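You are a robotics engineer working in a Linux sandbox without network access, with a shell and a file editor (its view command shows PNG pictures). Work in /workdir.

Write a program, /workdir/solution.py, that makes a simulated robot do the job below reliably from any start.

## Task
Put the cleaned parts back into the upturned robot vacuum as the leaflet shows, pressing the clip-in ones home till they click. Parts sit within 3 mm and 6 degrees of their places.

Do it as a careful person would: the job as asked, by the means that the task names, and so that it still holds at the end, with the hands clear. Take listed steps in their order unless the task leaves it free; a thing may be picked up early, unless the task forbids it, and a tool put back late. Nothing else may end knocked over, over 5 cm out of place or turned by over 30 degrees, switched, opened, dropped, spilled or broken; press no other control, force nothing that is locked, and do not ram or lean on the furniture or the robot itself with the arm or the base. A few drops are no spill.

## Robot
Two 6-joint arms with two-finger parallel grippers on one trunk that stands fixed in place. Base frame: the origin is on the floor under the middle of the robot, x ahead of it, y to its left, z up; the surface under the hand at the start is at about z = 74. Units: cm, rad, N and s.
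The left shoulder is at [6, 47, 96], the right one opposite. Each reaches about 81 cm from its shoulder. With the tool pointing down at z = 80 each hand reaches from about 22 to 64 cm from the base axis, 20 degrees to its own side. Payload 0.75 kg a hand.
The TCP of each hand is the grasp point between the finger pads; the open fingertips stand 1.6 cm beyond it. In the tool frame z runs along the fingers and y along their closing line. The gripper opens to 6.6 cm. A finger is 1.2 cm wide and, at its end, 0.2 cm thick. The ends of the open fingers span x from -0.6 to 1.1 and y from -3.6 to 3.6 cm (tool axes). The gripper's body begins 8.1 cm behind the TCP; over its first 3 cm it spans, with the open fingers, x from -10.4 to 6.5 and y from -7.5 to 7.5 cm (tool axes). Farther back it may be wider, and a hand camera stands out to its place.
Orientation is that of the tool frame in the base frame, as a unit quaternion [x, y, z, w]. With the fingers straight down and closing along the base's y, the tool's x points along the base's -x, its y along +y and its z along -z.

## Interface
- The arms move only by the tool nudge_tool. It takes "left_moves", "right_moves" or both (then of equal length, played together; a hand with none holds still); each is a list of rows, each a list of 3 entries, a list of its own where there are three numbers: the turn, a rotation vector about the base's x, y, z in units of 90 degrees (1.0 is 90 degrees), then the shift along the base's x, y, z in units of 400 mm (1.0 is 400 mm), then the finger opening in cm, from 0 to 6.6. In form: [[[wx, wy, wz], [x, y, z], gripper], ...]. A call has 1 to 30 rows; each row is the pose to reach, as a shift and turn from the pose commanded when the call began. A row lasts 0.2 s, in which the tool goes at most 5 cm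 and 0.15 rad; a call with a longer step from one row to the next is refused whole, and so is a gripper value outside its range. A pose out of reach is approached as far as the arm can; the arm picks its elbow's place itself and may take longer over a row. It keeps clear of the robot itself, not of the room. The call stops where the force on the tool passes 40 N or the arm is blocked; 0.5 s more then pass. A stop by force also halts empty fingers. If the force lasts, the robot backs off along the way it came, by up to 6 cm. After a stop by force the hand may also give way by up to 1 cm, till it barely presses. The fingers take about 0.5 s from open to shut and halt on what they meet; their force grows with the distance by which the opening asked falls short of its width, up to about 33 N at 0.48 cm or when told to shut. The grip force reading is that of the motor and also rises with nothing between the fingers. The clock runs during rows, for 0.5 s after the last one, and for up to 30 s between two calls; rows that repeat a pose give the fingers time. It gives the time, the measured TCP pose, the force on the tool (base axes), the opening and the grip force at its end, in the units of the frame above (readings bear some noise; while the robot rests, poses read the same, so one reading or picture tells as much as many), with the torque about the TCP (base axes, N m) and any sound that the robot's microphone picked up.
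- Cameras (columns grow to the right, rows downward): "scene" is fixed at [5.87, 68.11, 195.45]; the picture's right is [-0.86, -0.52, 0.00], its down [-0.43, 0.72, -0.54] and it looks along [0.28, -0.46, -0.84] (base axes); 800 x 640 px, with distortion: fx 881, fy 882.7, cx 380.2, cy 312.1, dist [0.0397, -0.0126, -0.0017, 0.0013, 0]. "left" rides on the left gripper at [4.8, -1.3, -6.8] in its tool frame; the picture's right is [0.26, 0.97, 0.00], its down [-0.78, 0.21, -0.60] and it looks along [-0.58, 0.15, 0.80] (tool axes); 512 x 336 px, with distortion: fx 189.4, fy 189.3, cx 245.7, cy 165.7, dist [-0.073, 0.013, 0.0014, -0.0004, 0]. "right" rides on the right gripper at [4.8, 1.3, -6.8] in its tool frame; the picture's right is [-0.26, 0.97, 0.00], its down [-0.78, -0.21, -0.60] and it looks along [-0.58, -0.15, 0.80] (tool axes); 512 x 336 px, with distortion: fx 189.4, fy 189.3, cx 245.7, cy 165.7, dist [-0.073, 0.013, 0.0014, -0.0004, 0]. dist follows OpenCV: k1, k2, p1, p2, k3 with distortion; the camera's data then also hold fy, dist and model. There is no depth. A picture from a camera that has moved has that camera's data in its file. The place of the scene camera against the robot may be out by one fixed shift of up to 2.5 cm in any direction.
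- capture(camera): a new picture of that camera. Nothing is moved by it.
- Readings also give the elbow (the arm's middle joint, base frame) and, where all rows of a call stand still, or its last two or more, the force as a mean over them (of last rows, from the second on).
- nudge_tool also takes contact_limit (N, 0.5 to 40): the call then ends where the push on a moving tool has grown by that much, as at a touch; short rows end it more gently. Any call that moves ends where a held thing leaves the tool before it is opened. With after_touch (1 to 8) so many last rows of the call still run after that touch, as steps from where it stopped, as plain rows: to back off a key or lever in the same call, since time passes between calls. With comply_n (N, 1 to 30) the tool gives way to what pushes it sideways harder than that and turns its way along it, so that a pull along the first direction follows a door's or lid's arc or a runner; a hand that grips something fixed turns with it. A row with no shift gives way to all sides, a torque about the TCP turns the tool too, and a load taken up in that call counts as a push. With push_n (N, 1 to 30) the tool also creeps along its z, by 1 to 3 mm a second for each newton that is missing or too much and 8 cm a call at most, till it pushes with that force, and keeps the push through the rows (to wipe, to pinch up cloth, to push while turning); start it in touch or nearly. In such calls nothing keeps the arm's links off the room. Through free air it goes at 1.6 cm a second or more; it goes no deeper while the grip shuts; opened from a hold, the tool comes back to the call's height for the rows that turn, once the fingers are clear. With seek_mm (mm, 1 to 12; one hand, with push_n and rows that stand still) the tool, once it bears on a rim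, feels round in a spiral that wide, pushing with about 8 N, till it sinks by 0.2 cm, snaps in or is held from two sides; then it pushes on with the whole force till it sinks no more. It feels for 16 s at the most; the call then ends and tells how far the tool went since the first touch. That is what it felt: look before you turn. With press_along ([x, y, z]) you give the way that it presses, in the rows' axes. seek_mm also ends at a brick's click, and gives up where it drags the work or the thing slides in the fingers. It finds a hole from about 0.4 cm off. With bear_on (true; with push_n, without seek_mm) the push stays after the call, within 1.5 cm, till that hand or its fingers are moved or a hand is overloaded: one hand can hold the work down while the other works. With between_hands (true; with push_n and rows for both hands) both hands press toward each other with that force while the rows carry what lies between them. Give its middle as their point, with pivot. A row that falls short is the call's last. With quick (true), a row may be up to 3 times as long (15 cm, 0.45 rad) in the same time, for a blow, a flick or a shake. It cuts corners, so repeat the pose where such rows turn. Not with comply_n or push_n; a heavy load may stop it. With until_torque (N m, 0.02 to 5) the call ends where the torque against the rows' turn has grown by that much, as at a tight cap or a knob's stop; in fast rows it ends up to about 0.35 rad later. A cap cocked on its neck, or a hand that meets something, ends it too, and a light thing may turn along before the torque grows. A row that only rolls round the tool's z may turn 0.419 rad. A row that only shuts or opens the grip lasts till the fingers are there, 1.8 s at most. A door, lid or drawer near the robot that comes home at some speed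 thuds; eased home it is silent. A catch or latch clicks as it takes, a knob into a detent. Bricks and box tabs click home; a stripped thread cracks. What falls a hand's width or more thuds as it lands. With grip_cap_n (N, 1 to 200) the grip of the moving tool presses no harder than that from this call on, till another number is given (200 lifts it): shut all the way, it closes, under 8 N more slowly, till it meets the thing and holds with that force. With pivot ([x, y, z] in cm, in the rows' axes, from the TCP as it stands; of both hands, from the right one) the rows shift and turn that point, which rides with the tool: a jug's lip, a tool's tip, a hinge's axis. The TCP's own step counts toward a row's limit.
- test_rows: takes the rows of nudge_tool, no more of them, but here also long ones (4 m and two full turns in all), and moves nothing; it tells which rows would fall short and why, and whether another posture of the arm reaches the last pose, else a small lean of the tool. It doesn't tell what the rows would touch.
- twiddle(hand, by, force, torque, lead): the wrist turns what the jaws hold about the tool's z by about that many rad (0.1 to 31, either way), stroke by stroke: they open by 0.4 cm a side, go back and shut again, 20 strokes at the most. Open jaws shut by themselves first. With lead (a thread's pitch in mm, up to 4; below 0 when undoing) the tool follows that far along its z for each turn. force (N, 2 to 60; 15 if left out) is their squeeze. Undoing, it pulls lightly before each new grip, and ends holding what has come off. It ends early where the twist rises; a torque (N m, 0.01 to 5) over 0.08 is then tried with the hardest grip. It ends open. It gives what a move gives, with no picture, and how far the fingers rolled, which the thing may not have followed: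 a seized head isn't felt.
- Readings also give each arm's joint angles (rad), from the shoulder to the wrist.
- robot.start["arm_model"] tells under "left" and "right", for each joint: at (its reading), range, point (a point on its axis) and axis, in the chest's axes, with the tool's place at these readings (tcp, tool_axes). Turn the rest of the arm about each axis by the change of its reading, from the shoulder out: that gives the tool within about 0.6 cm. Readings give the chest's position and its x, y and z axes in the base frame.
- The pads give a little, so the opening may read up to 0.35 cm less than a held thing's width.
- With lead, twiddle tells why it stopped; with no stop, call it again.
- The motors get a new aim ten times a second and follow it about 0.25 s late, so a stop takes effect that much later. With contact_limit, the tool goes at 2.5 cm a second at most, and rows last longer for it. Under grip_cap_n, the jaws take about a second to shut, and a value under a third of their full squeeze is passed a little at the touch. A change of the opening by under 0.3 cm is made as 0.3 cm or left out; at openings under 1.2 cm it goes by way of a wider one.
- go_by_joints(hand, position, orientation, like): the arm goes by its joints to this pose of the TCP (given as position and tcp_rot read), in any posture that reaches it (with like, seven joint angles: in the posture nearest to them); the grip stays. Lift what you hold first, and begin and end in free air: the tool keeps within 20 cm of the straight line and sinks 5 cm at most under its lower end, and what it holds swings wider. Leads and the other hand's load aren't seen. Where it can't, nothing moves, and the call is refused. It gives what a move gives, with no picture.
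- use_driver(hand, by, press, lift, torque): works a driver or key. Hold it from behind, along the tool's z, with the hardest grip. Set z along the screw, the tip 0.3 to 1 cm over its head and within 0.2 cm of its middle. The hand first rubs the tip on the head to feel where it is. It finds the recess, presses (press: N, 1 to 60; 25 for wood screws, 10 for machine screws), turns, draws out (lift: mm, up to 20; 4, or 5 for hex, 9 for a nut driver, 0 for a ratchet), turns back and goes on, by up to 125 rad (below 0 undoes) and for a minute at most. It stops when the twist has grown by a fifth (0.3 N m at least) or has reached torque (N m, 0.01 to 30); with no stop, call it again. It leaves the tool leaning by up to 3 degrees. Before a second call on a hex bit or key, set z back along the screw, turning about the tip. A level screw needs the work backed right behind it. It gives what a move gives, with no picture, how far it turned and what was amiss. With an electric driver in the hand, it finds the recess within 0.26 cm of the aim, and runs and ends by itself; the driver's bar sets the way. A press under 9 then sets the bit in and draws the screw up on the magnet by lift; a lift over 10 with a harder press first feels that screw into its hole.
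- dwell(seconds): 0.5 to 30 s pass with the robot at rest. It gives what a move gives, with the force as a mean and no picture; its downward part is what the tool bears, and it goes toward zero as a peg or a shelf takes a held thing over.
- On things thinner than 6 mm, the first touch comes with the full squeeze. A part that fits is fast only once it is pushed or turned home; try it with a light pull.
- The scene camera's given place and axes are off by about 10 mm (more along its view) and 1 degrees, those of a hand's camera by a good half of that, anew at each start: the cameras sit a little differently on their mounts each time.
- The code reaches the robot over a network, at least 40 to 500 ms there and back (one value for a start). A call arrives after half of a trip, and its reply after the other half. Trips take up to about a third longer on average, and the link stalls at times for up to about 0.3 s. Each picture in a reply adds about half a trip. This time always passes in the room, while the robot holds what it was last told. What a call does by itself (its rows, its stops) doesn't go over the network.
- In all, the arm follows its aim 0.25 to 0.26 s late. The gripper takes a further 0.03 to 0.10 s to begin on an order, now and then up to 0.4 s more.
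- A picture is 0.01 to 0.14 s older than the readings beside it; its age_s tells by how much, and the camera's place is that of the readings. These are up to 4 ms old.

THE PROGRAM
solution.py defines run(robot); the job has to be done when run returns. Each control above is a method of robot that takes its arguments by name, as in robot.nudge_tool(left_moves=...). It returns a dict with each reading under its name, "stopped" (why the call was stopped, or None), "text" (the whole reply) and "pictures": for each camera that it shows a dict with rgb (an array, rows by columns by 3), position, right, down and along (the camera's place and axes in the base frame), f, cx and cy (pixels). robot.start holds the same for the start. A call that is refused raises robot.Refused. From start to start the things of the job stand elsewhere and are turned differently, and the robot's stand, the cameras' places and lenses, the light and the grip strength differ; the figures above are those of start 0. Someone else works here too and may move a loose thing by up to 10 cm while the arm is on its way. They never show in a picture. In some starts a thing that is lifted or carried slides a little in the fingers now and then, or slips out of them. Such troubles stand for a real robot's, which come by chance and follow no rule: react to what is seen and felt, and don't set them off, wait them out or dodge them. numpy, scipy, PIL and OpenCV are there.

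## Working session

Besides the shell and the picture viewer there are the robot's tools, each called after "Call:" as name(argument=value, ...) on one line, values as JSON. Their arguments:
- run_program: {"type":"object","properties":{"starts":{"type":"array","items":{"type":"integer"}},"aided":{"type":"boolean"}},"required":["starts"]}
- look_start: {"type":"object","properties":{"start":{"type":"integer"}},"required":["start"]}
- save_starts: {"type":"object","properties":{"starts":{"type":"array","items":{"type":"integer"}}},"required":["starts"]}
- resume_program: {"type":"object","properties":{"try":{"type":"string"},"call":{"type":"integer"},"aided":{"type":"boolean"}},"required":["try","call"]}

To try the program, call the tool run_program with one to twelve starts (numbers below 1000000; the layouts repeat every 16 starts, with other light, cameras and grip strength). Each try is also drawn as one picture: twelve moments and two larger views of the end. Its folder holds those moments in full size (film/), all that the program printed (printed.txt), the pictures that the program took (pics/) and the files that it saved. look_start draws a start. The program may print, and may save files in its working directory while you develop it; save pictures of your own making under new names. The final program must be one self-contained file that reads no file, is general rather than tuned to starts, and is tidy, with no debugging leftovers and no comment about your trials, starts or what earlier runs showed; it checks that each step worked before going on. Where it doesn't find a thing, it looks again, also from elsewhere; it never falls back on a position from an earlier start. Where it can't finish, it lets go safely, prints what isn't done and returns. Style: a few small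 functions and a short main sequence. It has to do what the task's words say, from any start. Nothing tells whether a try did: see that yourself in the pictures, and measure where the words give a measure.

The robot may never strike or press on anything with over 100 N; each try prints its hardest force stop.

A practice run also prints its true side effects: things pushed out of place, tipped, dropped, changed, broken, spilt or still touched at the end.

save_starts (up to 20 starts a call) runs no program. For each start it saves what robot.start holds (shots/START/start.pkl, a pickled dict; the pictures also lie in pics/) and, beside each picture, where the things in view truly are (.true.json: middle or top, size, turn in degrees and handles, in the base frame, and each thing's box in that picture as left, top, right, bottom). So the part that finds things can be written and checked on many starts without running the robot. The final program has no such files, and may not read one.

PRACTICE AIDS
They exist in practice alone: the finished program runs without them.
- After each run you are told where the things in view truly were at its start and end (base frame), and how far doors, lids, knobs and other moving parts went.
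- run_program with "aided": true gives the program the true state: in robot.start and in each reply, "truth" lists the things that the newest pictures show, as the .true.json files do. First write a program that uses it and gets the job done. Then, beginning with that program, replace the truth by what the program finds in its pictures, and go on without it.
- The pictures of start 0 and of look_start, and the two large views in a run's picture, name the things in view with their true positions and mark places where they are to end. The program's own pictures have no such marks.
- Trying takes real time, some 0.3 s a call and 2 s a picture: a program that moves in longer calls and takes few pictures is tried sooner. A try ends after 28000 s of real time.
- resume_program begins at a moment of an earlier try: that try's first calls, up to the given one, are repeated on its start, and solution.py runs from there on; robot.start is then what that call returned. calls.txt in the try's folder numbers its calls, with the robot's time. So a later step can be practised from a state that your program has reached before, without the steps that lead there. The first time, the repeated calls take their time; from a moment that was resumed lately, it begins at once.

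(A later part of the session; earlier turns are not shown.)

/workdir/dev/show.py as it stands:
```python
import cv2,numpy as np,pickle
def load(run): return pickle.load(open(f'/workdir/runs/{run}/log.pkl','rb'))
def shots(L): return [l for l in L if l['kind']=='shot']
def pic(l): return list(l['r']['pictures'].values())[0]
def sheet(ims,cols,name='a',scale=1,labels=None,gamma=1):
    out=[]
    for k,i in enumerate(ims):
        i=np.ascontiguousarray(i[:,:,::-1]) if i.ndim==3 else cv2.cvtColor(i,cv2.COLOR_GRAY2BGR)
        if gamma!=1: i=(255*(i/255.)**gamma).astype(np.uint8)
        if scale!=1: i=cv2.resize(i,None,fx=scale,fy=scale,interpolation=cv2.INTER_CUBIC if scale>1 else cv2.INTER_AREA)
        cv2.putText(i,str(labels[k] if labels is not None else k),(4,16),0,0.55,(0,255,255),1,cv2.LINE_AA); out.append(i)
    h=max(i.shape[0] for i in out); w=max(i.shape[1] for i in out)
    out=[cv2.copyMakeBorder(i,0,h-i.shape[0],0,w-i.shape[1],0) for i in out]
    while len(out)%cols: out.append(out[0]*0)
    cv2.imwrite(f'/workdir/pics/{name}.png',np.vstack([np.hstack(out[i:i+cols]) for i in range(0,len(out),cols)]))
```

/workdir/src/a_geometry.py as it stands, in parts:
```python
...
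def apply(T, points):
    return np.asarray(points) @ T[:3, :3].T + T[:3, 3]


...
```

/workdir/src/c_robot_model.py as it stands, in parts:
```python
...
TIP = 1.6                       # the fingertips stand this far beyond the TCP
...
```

```bash
cd /workdir; cat src/i_find.py src/j_handle.py src/k_main.py
```

```text
# ---------------------------------------------------------------- finding the parts

CELL = 0.3


class Part:
    """A part and where it lies; None while that is not known."""

    def __init__(self, kind):
        self.kind, self.place, self.seated = kind, None, False

    @property
    def middle(self):
        return apply(self.place, self.kind.size * Z / 2)


class Bench:
    """What is known of the table: the vacuum, the parts, and spots that were seen bare."""

    def __init__(self, arms, deck):
        self.arms, self.deck, self.bare = {arm.side: arm for arm in arms}, deck, np.zeros((0, 3))
        self.parts = [Part(step.kind) for step in STEPS]

    def use(self, side):
        """Hand over to this arm, with the other one out of its way."""
        for arm in self.arms.values():
            if arm.side != side:
                arm.park()
        return self.arms[side]

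    def seat(self, step):
        holder = [part.place for part in self.parts if part.kind is step.within]
        return (holder[0] if holder else self.deck) @ step.seat

    def obstacles(self, *but):
        return [(HULL, self.deck)] + [(part.kind.shape, part.place) for part in self.parts if part.place is not None and part not in but]

    def hiders(self, picture, *but):
        near = [thing for thing in self.obstacles(*but)[1:] if np.linalg.norm(thing[1][:3, 3] - picture.place[:3, 3]) < 50]
        return [(CASING, self.deck, 0.0)] + [(shape, place, 0.0) for shape, place in near]


def top_view(pictures, grid, height, hiders):
    """Each picture's colours on a level grid, and how much they count."""
    points = grid.reshape(-1, 3) + height * Z
    for picture in pictures:
        steep = unit(picture.place[:3, 3] - points)[:, 2]
        seen, px = np.zeros(len(points), bool), np.zeros((len(points), 2))
        seen[steep > 0.6], px[steep > 0.6] = picture.shows(points[steep > 0.6], hiders)
        yield picture.sample(px.reshape(*grid.shape[:2], 2)), (seen * steep ** 6).reshape(grid.shape[:2])


def tone_map(views, tone):
    total = sum(weight for _, weight in views)
    return np.float32(sum(likeness(rgb, TONES[tone], 1.3)[0] * weight for rgb, weight in views) / (total + 1e-6))


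def footprint(size, turn):
    """A template that asks for a rectangle's tone within it and against that tone around it."""
    line = steps(np.ceil((np.hypot(*size) / 2 + 1.5) / CELL) * CELL, CELL)
    out = (np.abs(apply(spin(Z, -turn), lattice(line, line, [0]))[:, :2]) - np.array(size) / 2).max(1).reshape(len(line), -1)
    inner, ring = out < 0, (out > 0.5) & (out < 1.4)
    return np.float32(inner / inner.sum() - ring / ring.sum())


def candidates(kind, rest, tones, grid, count):
    """Places where the map of the kind's tone looks most like its footprint."""
    size = np.abs(rest[:2, :3]) @ kind.size if kind.blob is None else kind.blob
    turns = np.arange(0, 180, 12)
    scores = np.array([cv2.filter2D(tones, -1, footprint(size, turn), borderType=cv2.BORDER_REPLICATE) for turn in turns])
    best = scores.max(0)
    for _ in range(count):
        at = np.unravel_index(best.argmax(), best.shape)
        if best[at] < 0.08:
            return
        yield pose(grid[at]) @ spin(Z, turns[scores[:, at[0], at[1]].argmax()]) @ rest
        best[np.linalg.norm(grid - grid[at], axis=-1) < max(size) / 2 + 1] = 0


def good_views(kind, place, pictures, hiders):
    """The pictures that show most of a part, the best first."""
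    points = apply(place, lattice(*[np.linspace(-0.5, 0.5, 3)] * 2, (0.5, 1)) * kind.size)
    shares = [picture.shows(points, hiders)[0].mean() for picture in pictures]
    worth = [share ** 2 * unit(p.place[:3, 3] - place[:3, 3])[2] / np.linalg.norm(p.place[:3, 3] - place[:3, 3])
             for p, share in zip(pictures, shares)]
    return [pictures[k] for k in np.argsort(worth)[::-1] if shares[k] > 0.6 and worth[k] > 0.4 * max(worth)][:3]


def examine(kind, place, pictures, hiders, span=0.6, turns=(0,)):
    """Fit a part in the picture that shows it best, and judge that fit by the others too. None if none shows it."""
    views = good_views(kind, place, pictures, hiders)
    if not views:
        return None
    fit = views[0].search(kind.shape, place, lying(place), span, turns, hiders)
    fits = [fit] + [picture.fit(kind.shape, fit.place, lying(fit.place, 0.25, 2), hiders, (4, 3, 2)) for picture in views[1:]]
    fit.quality = sum(f.quality * f.amount for f in fits) / (sum(f.amount for f in fits) + 1e-6) / kind.usual
    return fit


def overlap(kind, place, other):
    points = apply(inv(other.place) @ place, lattice(*[(-0.3, 0, 0.3)] * 2, [0.5]) * kind.size)
    return np.any(np.all(np.abs(points - other.kind.size * Z / 2) < other.kind.size / 2 + [0, 0, 1], axis=1))


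def take_stock(bench, pictures):
    """Bring the loose parts' places up to date, and look for those whose place isn't known."""
    casing = [(CASING, bench.deck, 0.0)]
    for part in bench.parts:
        if part.place is not None and not part.seated:
            fit = examine(part.kind, part.place, pictures, bench.hiders(pictures[0], part))
            if fit is not None:
                part.place = fit.place if fit.quality > 0.55 else None
    kinds = {part.kind.name: part.kind for part in bench.parts if part.place is None}.values()
    eyes = np.array([picture.place[:2, 3] for picture in pictures])
    xs, ys = (np.arange(low - 24, high + 30, CELL) for low, high in zip(eyes.min(0), eyes.max(0)))
    grid, found, views = lattice(xs, ys, [TABLE]).reshape(len(xs), len(ys), 3), [], {}
    for kind, rest in [(kind, rest) for kind in kinds for rest in kind.rests]:
        height = round(np.abs(rest[2, :3]) @ kind.size - 0.3)
        if height not in views:
            views[height] = list(top_view(pictures, grid, height, casing))
        for place in candidates(kind, rest, tone_map(views[height], kind.tone), grid, 8 if kind.tone == DARK else 4):
            fit = examine(kind, place, pictures, casing, 1.2, kind.doubt(rest))
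            if fit is not None and fit.quality > 0.55:
                found.append((fit, kind))
    for fit, kind in sorted(found, key=lambda pair: -pair[0].quality):
        wanted = [part for part in bench.parts if part.kind is kind and part.place is None]
        if wanted and not any(overlap(kind, fit.place, other) for other in bench.parts if other.place is not None):
            wanted[0].place = fit.place
    return grid, found


def photograph(bench, side, targets, distance=30):
    """Pictures of these places on the table, from high above."""
    arm, pictures = bench.use(side), []
    arm.opening = WIDE
    for target in targets:
        choices = [arm.facing((*target[:2], TABLE), distance, 0, pitch) for pitch in (0, 10, 20, 30, 40)]
        choices = [T for T in choices if strain(side, T) < 6 and STAND.room(apply(T, np.r_[BODY, finger_points(WIDE)])).min() > 2]
        if choices:
            arm.travel(choices[0])
            pictures.append(arm.look())
    return pictures


def survey(bench, distance=30):
    """Look over the whole table on both sides of the vacuum."""
    pictures = []
    for side in SHOULDER:
        around = [(x, y) for k, y in enumerate((52, 36, 21)) for x in (-15, 2, 19)[::1 - 2 * (k % 2)]] + [(-19, 5)]
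        pictures += photograph(bench, side, np.array(around) * [1, -MIRROR[side]] + bench.deck[:2, 3], distance)
    grid, _ = take_stock(bench, pictures)
    white = np.uint8(tone_map(list(top_view(pictures, grid, 0, [(CASING, bench.deck, 0.0)])), TOP) > 0.6)
    room = CELL * cv2.distanceTransform(np.pad(white, 1), cv2.DIST_L2, 5)[1:-1, 1:-1]
    spots = np.dstack([grid, room])[::13, ::13].reshape(-1, 4)
    bench.bare = spots[(spots[:, 3] > 3) & (spots[:, 0] < bench.deck[0, 3] + 13)]


def look_for(bench, side, around):
    """Find the parts that are not where they were: close by first, then all over the table."""
    pictures = []
    for more in ([(0, 0)], [(6, 8), (6, -8), (-7, 0)]):
        pictures += photograph(bench, side, np.array(more) + around[:2], 26)
        if pictures:
            take_stock(bench, pictures)
        if all(part.place is not None for part in bench.parts):
            return
    survey(bench, 27)


# ---------------------------------------------------------------- handling a part

class Load:
    """A part in a hand: its pose in the tool's frame."""

    def __init__(self, arm, part, grasp):
        self.arm, self.part, self.grasp, self.held = arm, part, grasp, inv(arm.tool) @ part.place
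        part.place = None

    @property
    def place(self):
        return self.arm.tool @ self.held

    @property
    def points(self):
        return apply(self.held, lattice(*[(-0.5, 0.5)] * 2, (0, 1)) * self.part.kind.size)

    def tool_for(self, place):
        return place @ inv(self.held)

    def check(self, picture=None):
        """See that the part is still held, and how it lies in the fingers."""
        kind, picture = self.part.kind, picture or self.arm.look()
        if self.arm.width < max(0.5 * self.grasp.width, self.grasp.width - 1.2) - 0.1:
            raise Trouble(f"the {kind.name} is not in the fingers")
        play, fits = loose((0.3, 0.15, 0.3), (2, 6, 2), self.held), []
        for slip in [np.zeros(6)] + [np.r_[x, 0, z, 0, a, 0] for a in (0, -0.15, 0.15, -0.35, 0.35) for x in (0, -0.6, 0.6) for z in (0, 0.6)]:
            start = self.arm.tool @ twist(slip) @ self.held
            fits.append(picture.fit(kind.shape, start, play, (), (12, 7, 4, 2, 2)))
            if fits[-1].quality > 0.8 * kind.usual:
                break
        fit = max(fits, key=lambda fit: fit.quality)
        if fit.quality > 0.45 * kind.usual:
            self.held = inv(self.arm.tool) @ fit.place
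        return fit


def find_again(bench, picture, part):
    """Refit a part in a close picture. False if it isn't about where it was."""
    kind, hiders = part.kind, bench.hiders(picture, part)
    fit = picture.search(kind.shape, part.place, lying(part.place), 0.9, range(0, 180, 10) if kind is CASTER else (-5, 0, 5), hiders)
    if fit.quality > 0.55 * kind.usual:
        part.place = fit.place
    return fit.quality > 0.55 * kind.usual


def find_deck_again(bench, picture, load=None):
    """Refit the vacuum, which may slide on the table."""
    hiders = bench.hiders(picture)[1:] + ([(load.part.kind.shape, load.place, 0.1)] if load else [])
    level = pose((*bench.deck[:2, 3], TABLE + DECK_HEIGHT)) @ spin(Z, heading(bench.deck))
    fit = picture.fit(DECK, level, loose((0.3, 0.3, 0.1), (0.3, 0.3, 1)), hiders, (8, 5, 3, 2))
    if fit.quality < 0.6:
        fit = max(fit, picture.search(DECK, level, lying(level), 3, steps(9, 3), hiders), key=lambda fit: fit.quality)
    if fit.quality > 0.45 and fit.amount > 30:
        for part in bench.parts:
            if part.seated:
                part.place = fit.place @ inv(bench.deck) @ part.place
        bench.deck = fit.place
    return fit


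def pick(bench, side, part, grasp):
    """Take a part off the table. None if it no longer lies as the grasp was planned for."""
    arm, planned = bench.use(side), part.place
    arm.opening = WIDE
    arm.travel(raised(planned @ grasp.tool, 3.5 + part.kind.size[2] / 2))
    if not find_again(bench, arm.look(), part):
        part.place = None
        look_for(bench, side, planned[:3, 3])
        return None
    if apart(planned, part.place)[0] > 1.2 or apart(planned, part.place)[1] > 8:
        return None
    goal, arm.opening = part.place @ grasp.tool, grasp.opening
    arm.slide(raised(goal, 2.5))
    arm.settle(raised(goal, 1.7), side=0.2, height=0.4, tries=2)
    arm.slide(raised(goal, 0.35), 1.0)
    arm.settle(raised(goal, 0.25), side=0.12, height=0.25, tries=3)
    if arm.lower(goal) > 0.3:
        arm.slide(raised(goal, 5))
        raise Trouble(f"the fingers met something above the {part.kind.name}")
    arm.grip(0, 6)
    load = Load(arm, part, grasp)
    arm.slide(raised(arm.tool, 3))
    load.check()
    return load


def let_go(load):
    """Open the fingers and lift them off. The part stays where it is."""
    arm = load.arm
    load.part.place = load.place
    arm.grip(load.grasp.release, 4)
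    arm.slide(raised(arm.tool, 2), 1.0)
    arm.opening = WIDE
    arm.slide(raised(arm.tool, 3.5))


def put_down(bench, load, place):
    arm = load.arm
    arm.travel(raised(load.tool_for(place), 2.5), load.points)
    load.check()
    arm.slide(raised(load.tool_for(place), 0.6), 1.0)
    arm.lower(raised(load.tool_for(place), -0.15), load.held[:3, 3], 0.3)
    let_go(load)
    load.part.place = place


def insert(bench, load, step, turn):
    """Lower the part into its bay. If it lands on the rim, lift it, look and aim anew."""
    arm, kind = load.arm, step.kind

    def tool_at(height, aside=np.zeros(3)):
        return load.tool_for(pose(height * Z + aside) @ bench.seat(step) @ spin(Z, turn))

    def look():
        picture = arm.look()
        load.check(picture)
        find_deck_again(bench, picture, load)

    arm.travel(tool_at(step.rim + 2.2), load.points)
    look()
    for attempt in range(8):
        aside = 0.025 * min(attempt, 4) * NOISE[attempt] * [1, 1, 0]
        arm.approach(tool_at(step.rim + 0.3, aside), load.held[:3, 3], 0.08, 3 / max(kind.size) + 0.1)
        look()
        arm.settle(tool_at(step.rim + 0.2, aside), load.held[:3, 3], 0.04)
        above = arm.lower(tool_at(step.release, aside), load.held[:3, 3])
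        if above < max(0.15, step.rim - step.release - 0.6):
            return let_go(load)
        arm.slide(raised(arm.tool, 1.5), 1.0)
        look()
    raise Trouble(f"the {kind.name} does not go into its place")


def touch_poses(bench, point, part):
    """The arm and the pose with which shut fingers best press down on a point."""
    choices, obstacles = [], bench.obstacles(part)[int(point[2] < bench.deck[2, 3]):]
    tip = lattice((-0.16, 0.82), (-0.19, 0.19), [TIP])
    for side in SHOULDER:
        way = point - SHOULDER[side]
        for pitch, turn in [(pitch, turn) for pitch in np.arange(0, 50, 3) for turn in (0, 90, -90)]:
            T = spin(Z, np.degrees(np.arctan2(way[1], way[0]))) @ spin(Y, -pitch) @ DOWN @ spin(Z, turn)
            corners = apply(T, tip)
            T = pose(point - corners[corners[:, 2] < corners[:, 2].min() + 0.1].mean(0)) @ T
            choices.append((strain(side, T) + (pitch / 25) ** 2 + crowding(raised(T, 0.3)[None], [0], obstacles)[0], side, T))
    cost, side, T = min(choices, key=lambda choice: choice[0])
    if not np.isfinite(cost):
        raise Trouble(f"no hand reaches the {part.kind.name} to press it")
    return side, T


def press(bench, part, point):
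    """Press on a point with shut fingers, harder and harder, till a click is heard."""
    side, goal = touch_poses(bench, point, part)
    arm, tip = bench.use(side), apply(inv(goal), point)
    arm.opening, clicks, force = 0, arm.clicks, 0
    arm.travel(raised(goal, 2.5))
    arm.approach(raised(goal, 0.6), tip, 0.1, 3)
    arm.lower(raised(goal, -1.0), tip, 0.4)
    while arm.clicks == clicks and force < 32 and np.linalg.norm(arm.force) < 31:
        if not arm.lean(-4 * Z):
            force = 0
            break
        force += 4
    arm.lean(force * Z)
    arm.slide(raised(arm.tool, 2), 1.0)
    arm.opening = WIDE
    arm.slide(raised(goal, 6))
    return arm.clicks > clicks


# ---------------------------------------------------------------- the job

def resting_spots(bench, part):
    """Places where a part can be put down to be taken another way or by the other hand."""
    kind, obstacles = part.kind, bench.obstacles(part)
    room = np.hypot(*kind.size[:2]) / 2 + 1
    spots = bench.bare[bench.bare[:, 3] > room, :3]
    spots = spots[clearance(spots[:, None] + 9 * Z, []) > 0]
    spots = spots[np.min([shape.room(apply(inv(place), spots + 0.6 * Z)) for shape, place in obstacles], axis=0) > room + 0.5]
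    places = [pose(spot) @ spin(Z, turn) @ rest for spot in spots for turn in range(0, 360, 30) for rest in kind.rests]
    if kind is WHEEL:
        places += [bench.deck @ pose((x, -6.4, 0)) @ spin(Z, turn) for x in (-8.3, 8.3) for turn in (90, 270)]
    return places


def choose_route(bench, step, part, shunned):
    goals = [raised(bench.seat(step) @ spin(Z, turn), step.release) for turn in step.kind.turns]
    obstacles = bench.obstacles(part)
    route = plan_route(step.kind, part.place, goals, [], obstacles, shunned)
    route = route or plan_route(step.kind, part.place, goals, resting_spots(bench, part), obstacles, shunned)
    if not route:
        raise Trouble(f"no way was found to bring the {step.kind.name} to its place")
    side, grasp, place = route[0]
    return side, grasp, place, next((turn for turn, goal in zip(step.kind.turns, goals) if goal is place), None)


def inspect(bench, arm, step, part):
    """Look at a part that was put in. Gives its pose against its seat."""
    picture = arm.look()
    guess, part.place = part.place, None
    hiders = [(step.kind.shape, guess, 0.1)]
    part.place = guess
    find_deck_again(bench, picture)
    seat = min((bench.seat(step) @ spin(Z, turn) for turn in (0, 180)), key=lambda T: apart(T, guess)[1])
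    hiders = bench.hiders(picture, part)
    fits = [picture.fit(step.kind.shape, raised(seat, height), loose((0.2, 0.2, 0.4), (4, 4, 2)), hiders, (8, 5, 3, 2))
            for height in np.linspace(0, step.rim, 4)]
    fit = max(fits, key=lambda fit: fit.quality)
    part.place = fit.place
    return inv(seat) @ fit.place, fit.quality / step.kind.usual


def do_step(bench, step):
    part, shunned = next(part for part in bench.parts if part.kind is step.kind and not part.seated), []
    for _ in range(8):
        if part.place is None:
            raise Trouble(f"the {step.kind.name} was not found")
        side, grasp, place, turn = choose_route(bench, step, part, shunned)
        load = pick(bench, side, part, grasp)
        if load is None:
            continue
        if turn is None:
            put_down(bench, load, place)
            continue
        insert(bench, load, step, turn)
        inspect(bench, load.arm, step, part)
        part.seated = True
        if step.press:
            press(bench, part, apply(part.place, step.press))
            inspect(bench, next(arm for arm in bench.arms.values() if not arm.parked), step, part)
        return
    raise Trouble(f"the {step.kind.name} could not be brought to its place")
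```

```bash
cd /workdir; cat dev/hooks.py dev/trace.py dev/exp5.py dev/lib.py dev/build.sh; ls runs/011_start1 runs/011_start1/film; python3 -c "
import json;d=json.load(open('start0/pics/000_scene.true.json')) if __import__('os').path.exists('start0/pics/000_scene.true.json') else None;print(d)" | cut -c1-300; ls shots | head -30
```

```text
# ======== dev hooks
import pickle, time
np.set_printoptions(precision=2, suppress=True, linewidth=200)
LOG = []
NCALL = [0]
def note(*a):
    print('[%d]' % NCALL[0], *a)
class Spy:
    def __init__(s, robot): s._r = robot
    def __getattr__(s, k):
        v = getattr(s._r, k)
        if k in ('start', 'Refused') or not callable(v): return v
        def call(**kw):
            r = v(**kw); NCALL[0] += 1
            keep = {a: b for a, b in r.items() if a not in ('pictures',)}
            if k == 'capture':
                d = dict(list(r['pictures'].values())[0]); d['png'] = cv2.imencode('.png', np.asarray(d.pop('rgb')))[1].tobytes(); keep['pic'] = d
            LOG.append(dict(n=NCALL[0], call=k, args=kw, r=keep)); return r
        return call
_look = Arm.look
def look(self):
    p = _look(self); LOG[-1].update(side=self.side, place=p.place.copy(), tool=self.tool, w=self.width, white=np.percentile(self.whites[:25], 65, axis=0)); p.n = NCALL[0]; return p
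Arm.look = look
_send = Arm.send
def send(self, path, **o):
    ok = _send(self, path, **o); LOG[-1].update(side=self.side, q=self.q.copy(), tool=self.tool, slack=self.slack.copy()); return ok
Arm.send = send
def save(): pickle.dump(LOG, open('log.pkl', 'wb'))


# ======== dev tracing
import traceback
def fmt(T): x=untwist(T); return '%s %s'%(x[:3].round(2),np.degrees(x[3:]).round(1))
STATE={}
def truth_of(kind,near):
    for l in LOG[::-1]:
        c=[t for t in l['r'].get('truth',[]) if t['name'].split()[-1]==kind.name.split()[-1] and (t['name'].split()[0]==kind.name.split()[0] or 'filter' not in t['name'])]
        v=[t for t in l['r'].get('truth',[]) if t['name']=='robot vacuum']
        if c and v:
            D=pose(v[0]['centre'][:2]+[81.])@spin(Z,v[0]['yaw']); t=min(c,key=lambda t:np.linalg.norm(np.array(t['centre'])-near))
            return 'TRUE deck xy %s foot %.1f yaw %.0f tilt %s vac %s %s'%(apply(inv(D),t['centre'])[:2].round(1),t['foot_top_z'][0]-81,(t['yaw']-v[0]['yaw']+180)%360-180,t['tilt'],v[0]['centre'][:2],v[0]['yaw'])
        if l['call']=='capture': return ''
def wrap(owner,name,after):
    f=globals()[name] if owner is None else getattr(owner,name)
    def g(*a,**k):
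        n=NCALL[0]; r=f(*a,**k); msg=after(r,*a,**k)
        if msg: note(name,'n%d'%(NCALL[0]-n),msg)
        return r
    if owner is None: globals()[name]=g
    else: setattr(owner,name,g)
def tiltof(T): return int(round(np.degrees(np.arccos(-T[2,2]))*(1 if T[2,0]>0 else -1)))
wrap(None,'choose_route',lambda r,b,step,part,sh:'%s %s w%.1f tilt %d/%d turn %s from %s to %s'%(step.kind.name,r[0],r[1].width,tiltof(part.place@r[1].tool),tiltof(r[2]@r[1].tool),r[3],part.place[:2,3].round(),r[2][:2,3].round()))
def _chk(r,load,picture=None):
    [l for l in LOG if l['call']=='capture'][-1].setdefault('fits',[]).append((load.part.kind.name,r.place))
    return 'q%.2f w%.2f f%.0f held %s'%(r.quality/load.part.kind.usual,load.arm.width,LOG[-2]['r'].get(load.arm.side+'_gripper_force',-1),fmt(load.held@load.grasp.tool))
wrap(Load,'check',_chk)
def _dk(r,b,p,load=None):
    [l for l in LOG if l['call']=='capture'][-1].setdefault('fits',[]).append(('deck',r.place)); old=STATE.get('deck',b.deck); STATE['deck']=b.deck
    return 'q%.2f a%.0f moved %s'%(r.quality,r.amount,fmt(inv(old)@b.deck))
wrap(None,'find_deck_again',_dk)
def _fa(r,b,p,part):
    [l for l in LOG if l['call']=='capture'][-1].setdefault('fits',[]).append((part.kind.name,part.place)); return None if r else 'NOT FOUND'
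wrap(None,'find_again',_fa)
wrap(Arm,'lower',lambda r,a,goal,point=TIP*Z,give=0:'above %.2f off %s rot %s F %s'%(r,(apply(a.tool,point)-apply(goal,point))[:2],np.degrees(untwist(a.tool@inv(goal))[3:]).round(1),a.force))
wrap(Arm,'approach',lambda r,a,goal,point=TIP*Z,*x:'%s rot %s'%(apply(a.tool,point)-apply(goal,point),np.degrees(untwist(a.tool@inv(goal))[3:]).round(1)))
wrap(Arm,'lean',lambda r,a,f:'%s tip %s F %s %s'%(f[2],apply(a.tool,TIP*Z),a.force,[(k,v) for k,v in LOG[-1]['r'].items() if 'sound' in k or 'hear' in k or 'click' in str(v)[:80]] or ''))
def _in(r,b,arm,step,part):
    [l for l in LOG if l['call']=='capture'][-1].setdefault('fits',[]).append((part.kind.name,part.place)); return '%s q%.2f %s'%(fmt(r[0]),r[1],truth_of(step.kind,part.middle))
wrap(None,'inspect',_in)
wrap(None,'press',lambda r,*a:'clicked' if r else 'NO CLICK')
wrap(None,'take_stock',lambda r,b,P:'missing %s'%[p.kind.name for p in b.parts if p.place is None])
_send2=Arm.send
def send2(self,poses,**o):
    ok=_send2(self,poses,**o); r=LOG[-1]['r']
    if not ok: note('STOP',r['stopped'],[(k,v) for k,v in r.items() if 'reach' in k])
    if 'click' in r['text']: note('SOUND',[x for x in r['text'].split('\n') if 'click' in x])
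    return ok
Arm.send=send2
def run(robot):
    robot=Spy(robot); arms=[Arm(robot,s) for s in('left','right')]
    try:
        bench=Bench(arms,calibrate(arms)); note('deck',bench.deck[:3,3],heading(bench.deck)); pickle.dump((bench.deck,NCALL[0]),open('deck.pkl','wb'))
        survey(bench)
        for step in STEPS[:6]:
            do_step(bench,step)
    except Exception: traceback.print_exc(file=__import__('sys').stdout)
    finally: save()
"""dev: load the source modules into one namespace, plus log helpers"""
import glob,pickle,sys,os,time
for _f in sorted(glob.glob('/workdir/src/[a-y]_*.py')): exec(compile(open(_f).read(),_f,'exec'))
from show import *
from scipy.spatial.transform import Rotation
np.set_printoptions(precision=3,suppress=True,linewidth=200)
def reading_(r,side): return pose(r[side+'_position'],Rotation.from_quat(r[side+'_tcp_rot']).as_matrix())
def drawfit(p,shape,place,img=None,s=1,others=(),gamma=0.65):
    if img is None: img=cv2.resize((255*np.clip(p.rgb*0.75,0,1)**gamma).astype(np.uint8),None,fx=s,fy=s,interpolation=cv2.INTER_CUBIC)
    T,o=p.seen_from_camera(place,others); f=p.probe(shape,T,o,2)
    if f is None: return img
    w=nearest_edges(f,np.zeros(len(f['px'])),1.0)[1]
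    for x,w,sh in zip(f['px'],w,f['share']):
        q=((x+0.5)*s-0.5).round().astype(int); cv2.circle(img,(int(q[0]),int(q[1])),0 if s<2.5 else 1,(0,255,0) if w>0.25*sh else (255,0,0),-1)
    return img
def cropfit(p,shape,place,size=250,others=(),half=None):
    T=inv(p.place)@place; px=p.project(apply(T,shape.rows[:,:3])); px=px[p.inside(px,-30)]
    if len(px)==0: return np.zeros((size,size,3),np.uint8)
    c=(px.min(0)+px.max(0))/2; h=half or np.ptp(px,axis=0).max()*0.6+5; s=size/(2*h)
    M=np.array([[s,0,size/2-s*c[0]],[0,s,size/2-s*c[1]]]); img=cv2.warpAffine((255*np.clip(p.rgb*0.75,0,1)**0.65).astype(np.uint8),M,(size,size),flags=cv2.INTER_CUBIC)
    T,o=p.seen_from_camera(place,others); f=p.probe(shape,T,o,2)
    if f is None: return img
    w=nearest_edges(f,np.zeros(len(f['px'])),1.0)[1]
    for x,w,sh in zip(f['px'],w,f['share']):
        q=(M@np.r_[x,1]).round().astype(int); cv2.circle(img,(int(q[0]),int(q[1])),1,(0,255,0) if w>0.25*sh else (255,0,0),-1)
    return img
KN={'battery pack':BATTERY,'battery cover':COVER,'roller guard':GUARD,'dust cassette':CASSETTE,'foam filter':FOAM,'pleated filter':PLEATED,'cassette lid':LID,'side brush':BRUSH,'swivel caster':CASTER,'drive wheel unit':WHEEL}
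def logpic(l):
    d=dict(l['r']['pic']); d['rgb']=cv2.imdecode(np.frombuffer(d['png'],np.uint8),1)
    p=Picture(d,l['white'],l['place']); p.blocks=[(finger_lumps(l['w']),l['tool'],0.1)]; p.n=l['n']; p.raw=d['rgb']; p.tool=l['tool']; p.truth=l['r'].get('truth',[]); return p
def logpics(run,a=0,b=10**9): return [logpic(l) for l in load(run) if l['call']=='capture' and 'place' in l and a<=l['n']<=b]
class FakeArm:
    def __init__(s,side): s.side=side
#!/bin/bash
# build.sh [dev tail files...]
cd /workdir; cat src/[a-z]_*.py "$@" > solution.py; python3 -c "import ast;ast.parse(open('solution.py').read())" && wc -l solution.py
runs/011_start1:
calls.txt
deck.pkl
film
film.png
log.pkl
pics
printed.txt
solution.py

runs/011_start1/film:
00_0s.png
01_27s.png
02_67s.png
03_92s.png
04_115s.png
05_149s.png
06_203s.png
07_251s.png
08_313s.png
09_390s.png
10_517s.png
11_634s.png
None
0
1
10
11
12
13
14
15
2
3
4
5
6
7
8
9
```

View /workdir/runs/011_start1/film.png

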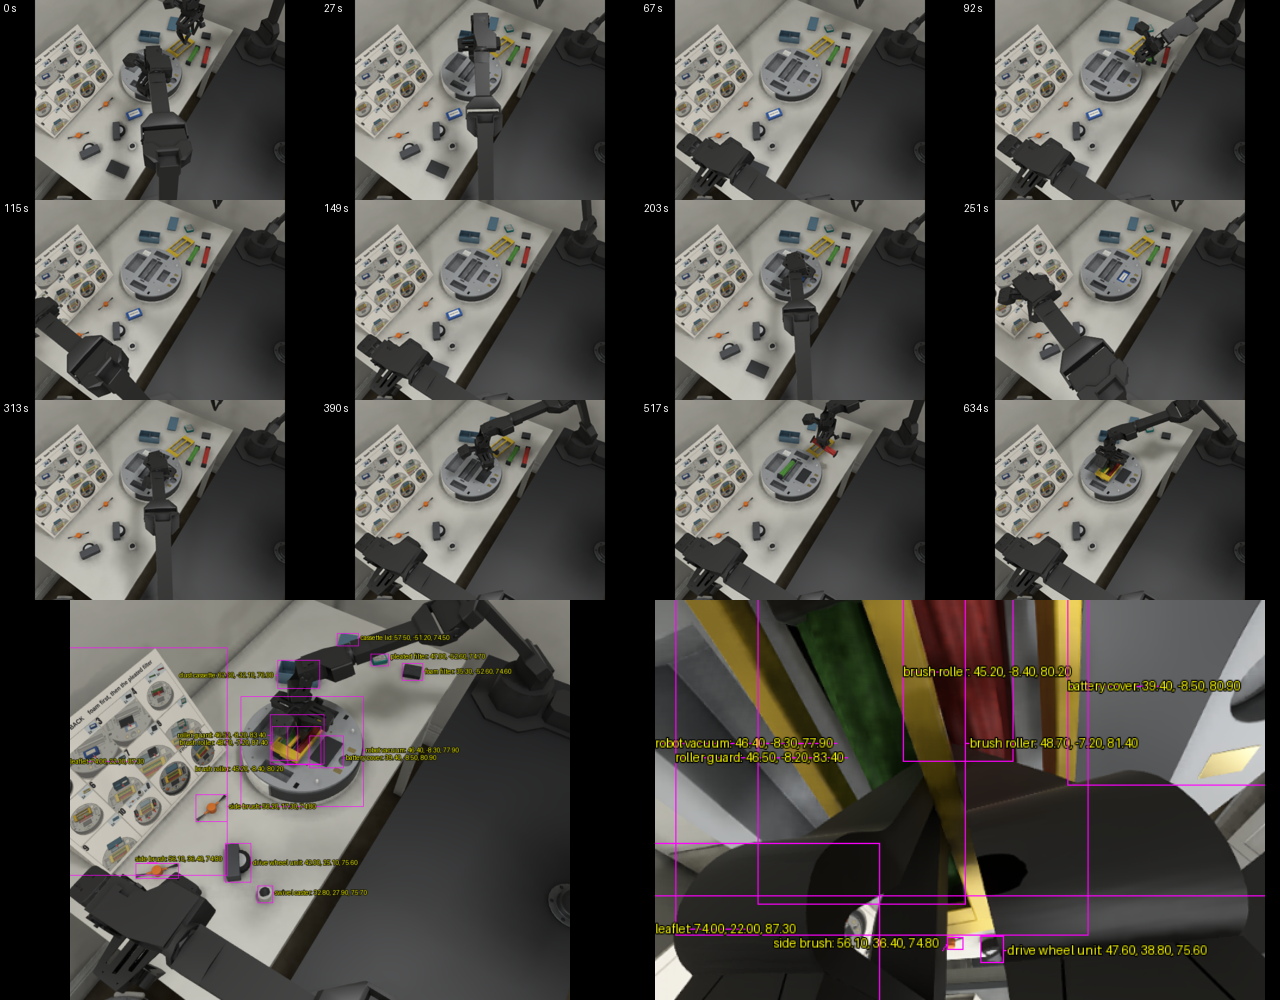

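```bash
cd /workdir; grep -v "lean n1 -4" runs/011_start1/printed.txt | cut -c1-170 | head -130; ls shots/1 shots/1/pics; python3 -c "
import json
d=json.load(open('shots/1/pics/000_scene.true.json'))
for t in (d if isinstance(d,list) else d.get('things',d)): print(str(t)[:330])"
```

```text
[52] deck [46.2  -8.24 81.12] -88.9685621348421
[94] take_stock n0 missing []
[94] choose_route n0 battery pack left w3.8 tilt 25/25 turn 180 from [41. 15.] to [39. -8.]
[101] lower n1 above -0.00 off [-0.06  0.03] rot [ 0.   0.7 -0.1] F [-5.5  3.3  1.8]
[104] check n1 q1.12 w3.73 f33 held [ 0.05  0.06 -0.06] [ 1.3 -0.1  0.5]
[106] check n0 q1.13 w3.73 f33 held [ 0.03  0.07 -0.06] [1.4 0.4 0.3]
[106] find_deck_again n0 q0.78 a180 moved [0. 0. 0.] [0. 0. 0.]
[113] approach n7 [ 0.02 -0.06  0.11] rot [ 0.6  0.3 -1. ]
[114] check n0 q1.11 w3.73 f33 held [ 0.03  0.06 -0.06] [1.4 0.6 0.3]
[114] find_deck_again n0 q0.76 a159 moved [ 0.04 -0.02  0.03] [ 0.2 -0.1 -0.1]
[123] lower n4 above 0.89 off [ 0.13 -0.01] rot [ 0.4  0.6 -0.7] F [-0.9  0.9 -1.1]
[125] check n0 q1.12 w3.73 f33 held [ 0.02  0.07 -0.06] [1.3 0.7 0.1]
[125] find_deck_again n0 q0.78 a170 moved [-0.13 -0.1  -0.12] [-0.4  0.4 -0.1]
[134] approach n9 [-0.1  -0.08 -0.15] rot [-0.4 -0.   0.2]
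[135] check n0 q1.08 w3.73 f34 held [ 0.03  0.06 -0.07] [1.6 0.7 0.3]
[135] find_deck_again n0 q0.77 a160 moved [0.1  0.13 0.09] [ 0.2 -0.3  0.2]
[140] lower n3 above 0.04 off [ 0.04 -0.03] rot [-0.7 -0.5 -0.6] F [ 0.4 -3.   0.5]
[144] find_deck_again n0 q0.76 a294 moved [-0.01 -0.01 -0.02] [-0.1  0.  -0. ]
[144] inspect n1 [-0.14 -0.05  1.67] [0.2 7.3 0.1] q0.80 TRUE deck xy [ 0.1 -6.9] foot -2.8 yaw 0 tilt 0 vac [46.2, -8.4] -89.0
[153] approach n5 [-0.   -0.    0.02] rot [-1.2  0.7 -0.3]
[156] lower n3 above 1.52 off [0.05 0.12] rot [-1.1  0.6 -0.2] F [-3.7 -3.7  0.1]
[165] lean n1 32.0 tip [39.19 -8.15 81.43] F [ 0.5  1.9 -2.4] 
[167] press n23 NO CLICK
[168] find_deck_again n0 q0.79 a478 moved [-0.17 -0.   -0.06] [ 0.3 -0.2  0.1]
[168] inspect n1 [-0.41 -0.07  1.02] [-4.3 -4.7 -1.1] q0.66 TRUE deck xy [ 0.1 -7. ] foot -2.8 yaw 0 tilt 0 vac [46.2, -8.4] -89.0
[168] choose_route n0 battery cover left w5.0 tilt 25/25 turn 180 from [33. 39.] to [39. -8.]
[176] lower n1 above 0.04 off [ 0.04 -0.02] rot [-0.2 -0.6 -0.2] F [ 1.2 -0.5  1.8]
[179] check n1 q1.15 w4.89 f33 held [-0.02  0.04 -0.03] [ 0.1  0.5 -0.1]
[182] check n0 q0.97 w4.89 f33 held [-0.07  0.02 -0.05] [-0.3  1.4 -0.5]
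[182] find_deck_again n0 q0.79 a190 moved [0.19 0.   0.09] [-0.3  0.1 -0.1]
[190] approach n8 [-0.07 -0.06 -0.39] rot [ 0.4  0.3 -0.5]
[191] check n0 q1.03 w4.89 f33 held [-0.13 -0.01 -0.11] [-0.5  3.2 -1. ]
[191] find_deck_again n0 q0.79 a162 moved [ 0.01 -0.01  0.01] [ 0.2  0.  -0.1]
[206] lower n8 above 0.06 off [ 0.04 -0.03] rot [-1.9  0.9  0.3] F [ 1.6 -1.4  3.2]
[210] find_deck_again n0 q0.79 a264 moved [-0.02  0.02 -0.01] [-0.2  0.   0. ]
[210] inspect n1 [ 0.03 -0.01  0.3 ] [-0.3  1.  -0.4] q1.12 TRUE deck xy [-0. -7.] foot -0.5 yaw -180 tilt 0 vac [46.2, -8.4] -89.0
[218] approach n4 [-0.05  0.02 -0.12] rot [-0.3  0.2 -0.4]
[223] lower n5 above 0.94 off [-0.05  0.03] rot [-0.   0.  -0.4] F [-1.9 -0.9  5.6]
[232] lean n1 32.0 tip [39.34 -8.23 81.54] F [-2.9 -1.6  4.3] 
[234] press n24 NO CLICK
[235] find_deck_again n0 q0.84 a441 moved [-0.14  0.   -0.07] [ 0.3 -0.2  0.2]
[235] inspect n1 [-0.02 -0.    0.17] [-0.3  0.1 -0.5] q1.13 TRUE deck xy [-0. -7.] foot -0.6 yaw -180 tilt 0 vac [46.2, -8.4] -89.0
[235] choose_route n0 green roller right w2.6 tilt -10/-10 turn 0 from [ 35. -34.] to [48. -8.]
[245] lower n1 above -0.24 off [-0.05 -0.02] rot [-0.2  0.6 -0.2] F [-3.2 -2.   1.9]
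[248] check n1 q0.96 w2.54 f33 held [-0.13  0.01 -0.05] [-0.6 -0.6 -0.4]
[251] check n0 q1.02 w2.54 f33 held [ 0.05  0.02 -0.12] [-0.9 -0.5 -0.3]
[251] find_deck_again n0 q0.66 a126 moved [-0.12 -0.03  0.05] [ 0.1 -0.   0.4]
[257] approach n6 [ 0.01 -0.01  0.04] rot [0.2 0.4 0.2]
[258] check n0 q0.94 w2.54 f33 held [ 0.37  0.02 -0.18] [-0.9 -1.7 -0.6]
[258] find_deck_again n0 q0.63 a110 moved [-0.21  0.02 -0.02] [ 0.1 -0.3 -0.6]
[270] lower n7 above 0.08 off [ 0.05 -0.04] rot [2.1 0.1 0.8] F [3.9 3.8 1.4]
[274] find_deck_again n0 q0.69 a301 moved [ 0.3   0.01 -0.02] [-0.2  0.3  0.2]
[274] inspect n1 [-0.19  0.07  1.68] [ 1.   2.6 -0.2] q1.00 TRUE deck xy [-0.9  2.1] foot -2.2 yaw -180 tilt 10 vac [46.2, -8.4] -89.0
[285] approach n9 [0.25 0.2  0.92] rot [-0.7  0.7 -0.2]
[288] lower n3 above 1.42 off [-0.04 -0.04] rot [-1.   1.  -0.1] F [-4.6 -5.5 -1.6]
[297] lean n1 32.0 tip [48.41 -8.44 82.99] F [ 0.9  1.2 -1.7] 
[299] press n25 NO CLICK
[300] find_deck_again n0 q0.77 a345 moved [-0.02  0.04 -0.02] [0.1 0.1 0.1]
[300] inspect n1 [-0.41  0.17  0.59] [-1.7  3.6 -2.2] q0.95 TRUE deck xy [-0.9  2.2] foot -2.2 yaw -180 tilt 10 vac [46.2, -8.4] -89.0
[300] choose_route n0 red roller right w2.6 tilt 20/20 turn 0 from [ 28. -36.] to [45. -8.]
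[310] lower n0 above 0.01 off [-0.47 -0.42] rot [ 0.5 -0.8  0. ] F [ 2.7  2.5 -3.1]
[313] check n1 q0.97 w2.54 f33 held [0.24 0.01 0.12] [0.6 1.  0.2]
[316] check n0 q1.05 w2.54 f33 held [-0.3   0.01 -0.12] [0.  1.4 0.1]
[316] find_deck_again n0 q0.78 a140 moved [0.09 0.02 0.03] [-0.3 -0.1 -0.3]
[325] approach n9 [-0.13  0.03 -0.1 ] rot [-0.6  0.5 -0. ]
[326] check n0 q0.99 w2.54 f33 held [-0.28  0.01 -0.11] [0.4 1.5 0.3]
[326] find_deck_again n0 q0.77 a131 moved [ 0.01  0.02 -0.02] [0.1 0.  0.2]
[331] lower n2 above -0.03 off [-0.13 -0.07] rot [ 0.3  0.1 -0.5] F [7.1 3.6 5.2]
[335] find_deck_again n0 q0.74 a296 moved [-0.11  0.2   0.01] [ 0.2 -0.1  0.2]
[335] inspect n1 [0.11 0.06 0.23] [0.2 4.6 0. ] q1.06 TRUE deck xy [ 0.1 -1.1] foot -2.2 yaw 1 tilt 0 vac [46.4, -8.3] -89.0
[343] approach n7 [-0.02  0.05  0.01] rot [-0.6  0.3  0.3]
[348] lower n5 above 0.86 off [0.12 0.14] rot [-0.4  0.   0.3] F [3.9 3.8 2.1]
[357] lean n1 32.0 tip [45.62 -8.76 81.72] F [4.5 3.6 2.1] 
[359] press n24 NO CLICK
[360] find_deck_again n0 q0.68 a357 moved [-0.05 -0.01  0.01] [0.  0.2 0.1]
[360] inspect n1 [ 0.07 -0.05  0.03] [-1.  -0.4 -0.5] q0.97 TRUE deck xy [ 0.1 -1.2] foot -2.2 yaw 0 tilt 0 vac [46.4, -8.3] -89.0
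[360] choose_route n0 roller guard right w0.8 tilt -5/-5 turn 0 from [ 44. -36.] to [47. -8.]
[367] lower n2 above -0.05 off [-0.01 -0.04] rot [ 0.  -0.5 -0.3] F [1.5 0.4 1.6]
[370] check n1 q1.22 w0.68 f33 held [-0.07  0.01 -0.1 ] [0.4 0.  0.1]
[373] check n0 q0.93 w0.68 f33 held [-0.01  0.03 -0.12] [ 1.  -1.   0.5]
[373] find_deck_again n0 q0.64 a136 moved [-0.1  -0.06  0.04] [-0.1  0.1  0.4]
[382] approach n9 [-0.11  0.08 -0.66] rot [ 1.8 -3.1 -1.1]
[383] check n0 q0.82 w0.46 f33 held [ 0.43  0.11 -1.5 ] [ 4.  -5.8 -0.1]
[383] find_deck_again n0 q0.44 a90 moved [0. 0. 0.] [0. 0. 0.]
[394] lower n4 above 0.67 off [-0.02  0.11] rot [ 5.6 -4.9 -0.6] F [-0.6 -2.4 14.5]
Traceback (most recent call last):
  File "solution.py", line 1504, in run
    do_step(bench,step)
    ~~~~~~~^^^^^^^^^^^^
  File "solution.py", line 1410, in do_step
    insert(bench, load, step, turn)
    ~~~~~~^^^^^^^^^^^^^^^^^^^^^^^^^
  File "solution.py", line 1315, in insert
    look()
    ~~~~^^
  File "solution.py", line 1301, in look
    load.check(picture)
    ~~~~~~~~~~^^^^^^^^^
  File "solution.py", line 1465, in g
    n=NCALL[0]; r=f(*a,**k); msg=after(r,*a,**k)
                  ~^^^^^^^^
  File "solution.py", line 1209, in check
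    raise Trouble(f"the {kind.name} is not in the fingers")
<run_path>.Trouble: the roller guard is not in the fingers
shots/1:
pics
start.pkl

shots/1/pics:
000_left.json
000_left.png
000_left.true.json
000_right.json
000_right.png
000_right.true.json
000_scene.json
000_scene.png
000_scene.true.json
{'name': 'robot vacuum', 'centre': [46.2, -8.4, 77.9], 'size': [31.0, 31.0, 7.9], 'yaw': -89.0, 'tilt': 0, 'foot_top_z': [74.0, 81.9], 'box': [275, 155, 471, 330]}
{'name': 'battery pack', 'centre': [41.3, 14.5, 75.0], 'size': [7.2, 3.8, 2.0], 'yaw': -124.0, 'tilt': 0, 'foot_top_z': [74.0, 76.0], 'box': [290, 345, 344, 387]}
{'name': 'brush roller', 'centre': [28.1, -36.5, 75.4], 'size': [14.0, 2.8, 2.8], 'yaw': 105.0, 'tilt': 0, 'foot_top_z': [74.0, 76.8], 'box': [530, 147, 562, 218]}
{'name': 'brush roller', 'centre': [34.8, -33.7, 75.4], 'size': [14.0, 2.8, 2.8], 'yaw': -86.0, 'tilt': 0, 'foot_top_z': [74.0, 76.8], 'box': [481, 143, 529, 211]}
{'name': 'foam filter', 'centre': [35.3, -52.6, 74.6], 'size': [5.2, 4.6, 1.3], 'yaw': 18.0, 'tilt': 0, 'foot_top_z': [74.0, 75.3], 'box': [531, 101, 564, 128]}
{'name': 'pleated filter', 'centre': [47.0, -52.6, 74.7], 'size': [5.2, 4.6, 1.4], 'yaw': -41.0, 'tilt': 0, 'foot_top_z': [74.0, 75.4], 'box': [495, 85, 500, 104]}
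{'name': 'battery cover', 'centre': [32.7, 38.8, 74.5], 'size': [8.4, 5.0, 1.0], 'yaw': 10.0, 'tilt': 0, 'foot_top_z': [74.0, 75.0], 'box': [226, 510, 302, 572]}
{'name': 'drive wheel unit', 'centre': [42.0, 25.1, 75.6], 'size': [3.2, 7.8, 5.4], 'yaw': -141.0, 'tilt': 90, 'foot_top_z': [74.0, 77.2], 'box': [248, 389, 289, 451]}
{'name': 'drive wheel unit', 'centre': [47.6, 38.8, 75.6], 'size': [3.2, 7.8, 5.4], 'yaw': -31.0, 'tilt': 90, 'foot_top_z': [74.0, 77.2], 'box': [141, 457, 211, 513]}
{'name': 'swivel caster', 'centre': [32.8, 27.9, 75.7], 'size': [3.1, 3.1, 3.4], 'yaw': -37.0, 'tilt': 0, 'foot_top_z': [74.0, 77.3], 'box': [300, 457, 324, 484]}
{'name': 'side brush', 'centre': [56.2, 17.3, 74.8], 'size': [9.2, 2.2, 1.7], 'yaw': 81.0, 'tilt': 0, 'foot_top_z': [74.0, 75.7], 'box': [201, 311, 251, 354]}
{'name': 'side brush', 'centre': [56.1, 36.4, 74.8], 'size': [9.2, 2.2, 1.7], 'yaw': 50.0, 'tilt': 0, 'foot_top_z': [74.0, 75.7], 'box': [105, 421, 173, 445]}
{'name': 'roller guard', 'centre': [43.9, -35.9, 75.2], 'size': [17.0, 7.6, 2.4], 'yaw': -101.0, 'tilt': 0, 'foot_top_z': [74.0, 76.4], 'box': [419, 113, 511, 186]}
{'name': 'dust cassette', 'centre': [62.6, -32.1, 76.0], 'size': [12.0, 5.6, 4.0], 'yaw': -157.0, 'tilt': 0, 'foot_top_z': [74.0, 78.0], 'box': [332, 96, 401, 141]}
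{'name': 'cassette lid', 'centre': [57.5, -51.2, 74.5], 'size': [12.0, 5.6, 1.0], 'yaw': 109.0, 'tilt': 0, 'foot_top_z': [74.0, 75.0], 'box': [422, 53, 459, 100]}
{'name': 'leaflet', 'centre': [74.0, 22.0, 87.3], 'size': [42.0, 19.3, 26.5], 'yaw': -90.0, 'tilt': 0, 'foot_top_z': [74.0, 100.5], 'box': [-43, 76, 251, 443]}
```

```bash
cd /workdir/dev; cat > /tmp/q.py <<'E'
from lib import *
L=load('011_start1')
from collections import Counter
print(Counter(k for l in L for k in l['r'] if not k.startswith(('left_','right_'))))
for l in L:
    if 218<=l['n']<=234 and l['call']!='capture':
        r=l['r']; print(l['n'],round(r['t'],1),apply(l['tool'],TIP*Z).round(2),r['left_ft_force'],r['left_torque'],r['stopped'],[ (k,v) for k,v in r.items() if 'sound' in k or 'hear' in k])
print([l for l in L if l['n']==230][0]['r']['text'])
E
python3 /tmp/q.py 2>&1 || PYTHONPATH=. python3 /tmp/q.py; cat show.py
```

```text
Traceback (most recent call last):
  File "/tmp/q.py", line 1, in <module>
    from lib import *
ModuleNotFoundError: No module named 'lib'
import cv2,numpy as np,pickle
def load(run): return pickle.load(open(f'/workdir/runs/{run}/log.pkl','rb'))
def shots(L): return [l for l in L if l['kind']=='shot']
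def pic(l): return list(l['r']['pictures'].values())[0]
def sheet(ims,cols,name='a',scale=1,labels=None,gamma=1):
    out=[]
    for k,i in enumerate(ims):
        i=np.ascontiguousarray(i[:,:,::-1]) if i.ndim==3 else cv2.cvtColor(i,cv2.COLOR_GRAY2BGR)
        if gamma!=1: i=(255*(i/255.)**gamma).astype(np.uint8)
        if scale!=1: i=cv2.resize(i,None,fx=scale,fy=scale,interpolation=cv2.INTER_CUBIC if scale>1 else cv2.INTER_AREA)
        cv2.putText(i,str(labels[k] if labels is not None else k),(4,16),0,0.55,(0,255,255),1,cv2.LINE_AA); out.append(i)
    h=max(i.shape[0] for i in out); w=max(i.shape[1] for i in out)
    out=[cv2.copyMakeBorder(i,0,h-i.shape[0],0,w-i.shape[1],0) for i in out]
    while len(out)%cols: out.append(out[0]*0)
    cv2.imwrite(f'/workdir/pics/{name}.png',np.vstack([np.hstack(out[i:i+cols]) for i in range(0,len(out),cols)]))Traceback (most recent call last):
  File "/tmp/q.py", line 1, in <module>
    from lib import *
  File "/workdir/dev/lib.py", line 3, in <module>
    for _f in sorted(glob.glob('/workdir/src/[a-y]_*.py')): exec(compile(open(_f).read(),_f,'exec'))
                                                            ~~~~^^^^^^^^^^^^^^^^^^^^^^^^^^^^^^^^^^^^
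  File "/workdir/src/a_geometry.py", line 5, in <module>
    import cv2
ModuleNotFoundError: No module named 'cv2'
```

```bash
cd /workdir/dev; cp /tmp/q.py q.py; python3 q.py 2>&1 | cut -c1-900
```

```text
Counter({'stopped': 396, 'text': 396, 'truth': 396, 't': 324, 'chest position': 324, 'chest axes': 324, "right joints allow a turn about the tool's z of": 213, "left joints allow a turn about the tool's z of": 111, 'taken': 72, 'pic': 72, 'heard': 1})
218 366.3 [39.35 -8.17 82.18] [1.9, -0.5, 0.5] [-0.04, -0.02, 0.06] None []
219 367.4 [39.28 -8.2  81.92] [3.2, -0.5, 0.7] [-0.03, 0.0, 0.05] None []
220 368.6 [39.33 -8.15 81.66] [2.9, -0.8, 0.9] [-0.02, -0.01, 0.07] None []
221 369.7 [39.35 -8.14 81.65] [2.9, -0.3, 0.9] [-0.03, 0.03, 0.04] None []
222 370.9 [39.37 -8.13 81.64] [3.7, 0.3, -0.6] [-0.02, -0.03, 0.04] None []
223 372.0 [39.36 -8.15 81.64] [3.1, -0.9, -0.1] [0.0, -0.01, 0.05] None []
224 373.4 [39.36 -8.16 81.64] [1.3, -0.5, 0.3] [-0.03, 0.01, 0.07] None []
225 374.8 [39.37 -8.18 81.63] [1.9, -0.2, -0.4] [-0.03, -0.01, 0.04] None []
226 376.1 [39.35 -8.24 81.52] [2.3, -0.5, 0.3] [0.0, 0.0, 0.09] None [('heard', 'snap')]
227 377.4 [39.35 -8.24 81.52] [2.4, 0.2, -0.1] [0.0, 0.0, 0.07] None []
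228 378.8 [39.37 -8.23 81.52] [2.0, -0.6, -0.2] [-0.03, 0.0, 0.04] None []
229 380.1 [39.38 -8.24 81.51] [2.5, 0.6, -0.3] [-0.01, -0.02, 0.04] None []
230 381.5 [39.38 -8.24 81.51] [2.0, -0.8, -0.5] [-0.01, 0.02, 0.09] None []
231 382.9 [39.39 -8.24 81.51] [0.5, 0.3, -0.6] [0.02, -0.01, 0.03] None []
232 386.2 [39.34 -8.23 81.54] [1.6, -1.2, 0.1] [-0.03, 0.01, 0.04] None []
233 388.1 [39.16 -8.46 83.31] [1.1, -0.3, -0.5] [0.02, 0.0, 0.05] None []
234 389.7 [39.48 -8.07 87.63] [1.1, -0.9, 0.2] [-0.04, -0.01, 0.04] None []
t: 381.5
left_position: [32.8, 47.56, 100.98]
left_tcp_rot: [0.01, 0.999, -0.015, -0.031]
left_ft_force: [2.0, -0.8, -0.5]
left_torque: [-0.01, 0.02, 0.09]
left_gripper_width: 6.59
left_gripper_force: 0.1
left_joint angles: [-0.04, -0.243, 0.0, 2.004, 0.026, 1.445, -0.065]
left_elbow: [4.58, 46.89, 126.62]
right_position: [39.46, -8.27, 82.84]
right_tcp_rot: [-0.441, 0.897, -0.019, 0.009]
right_ft_force: [-2.2, -2.0, 29.3]
right_torque: [0.04, 0.12, -0.06]
right_gripper_width: 0.0
right_gripper_force: 25.0
right_joint angles: [0.874, 0.698, 0.0, 1.295, -0.045, 1.148, -0.023]
right_elbow: [21.3, -28.72, 115.1]
right joints allow a turn about the tool's z of: [2.967, -2.967]
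chest position: [-0.04, 0.01, 96.02]
chest axes: [[1.0, 0.0, 0.0004], [0.0, 1.0, -0.0001], [-0.0004, 0.0001, 1.0]]
```

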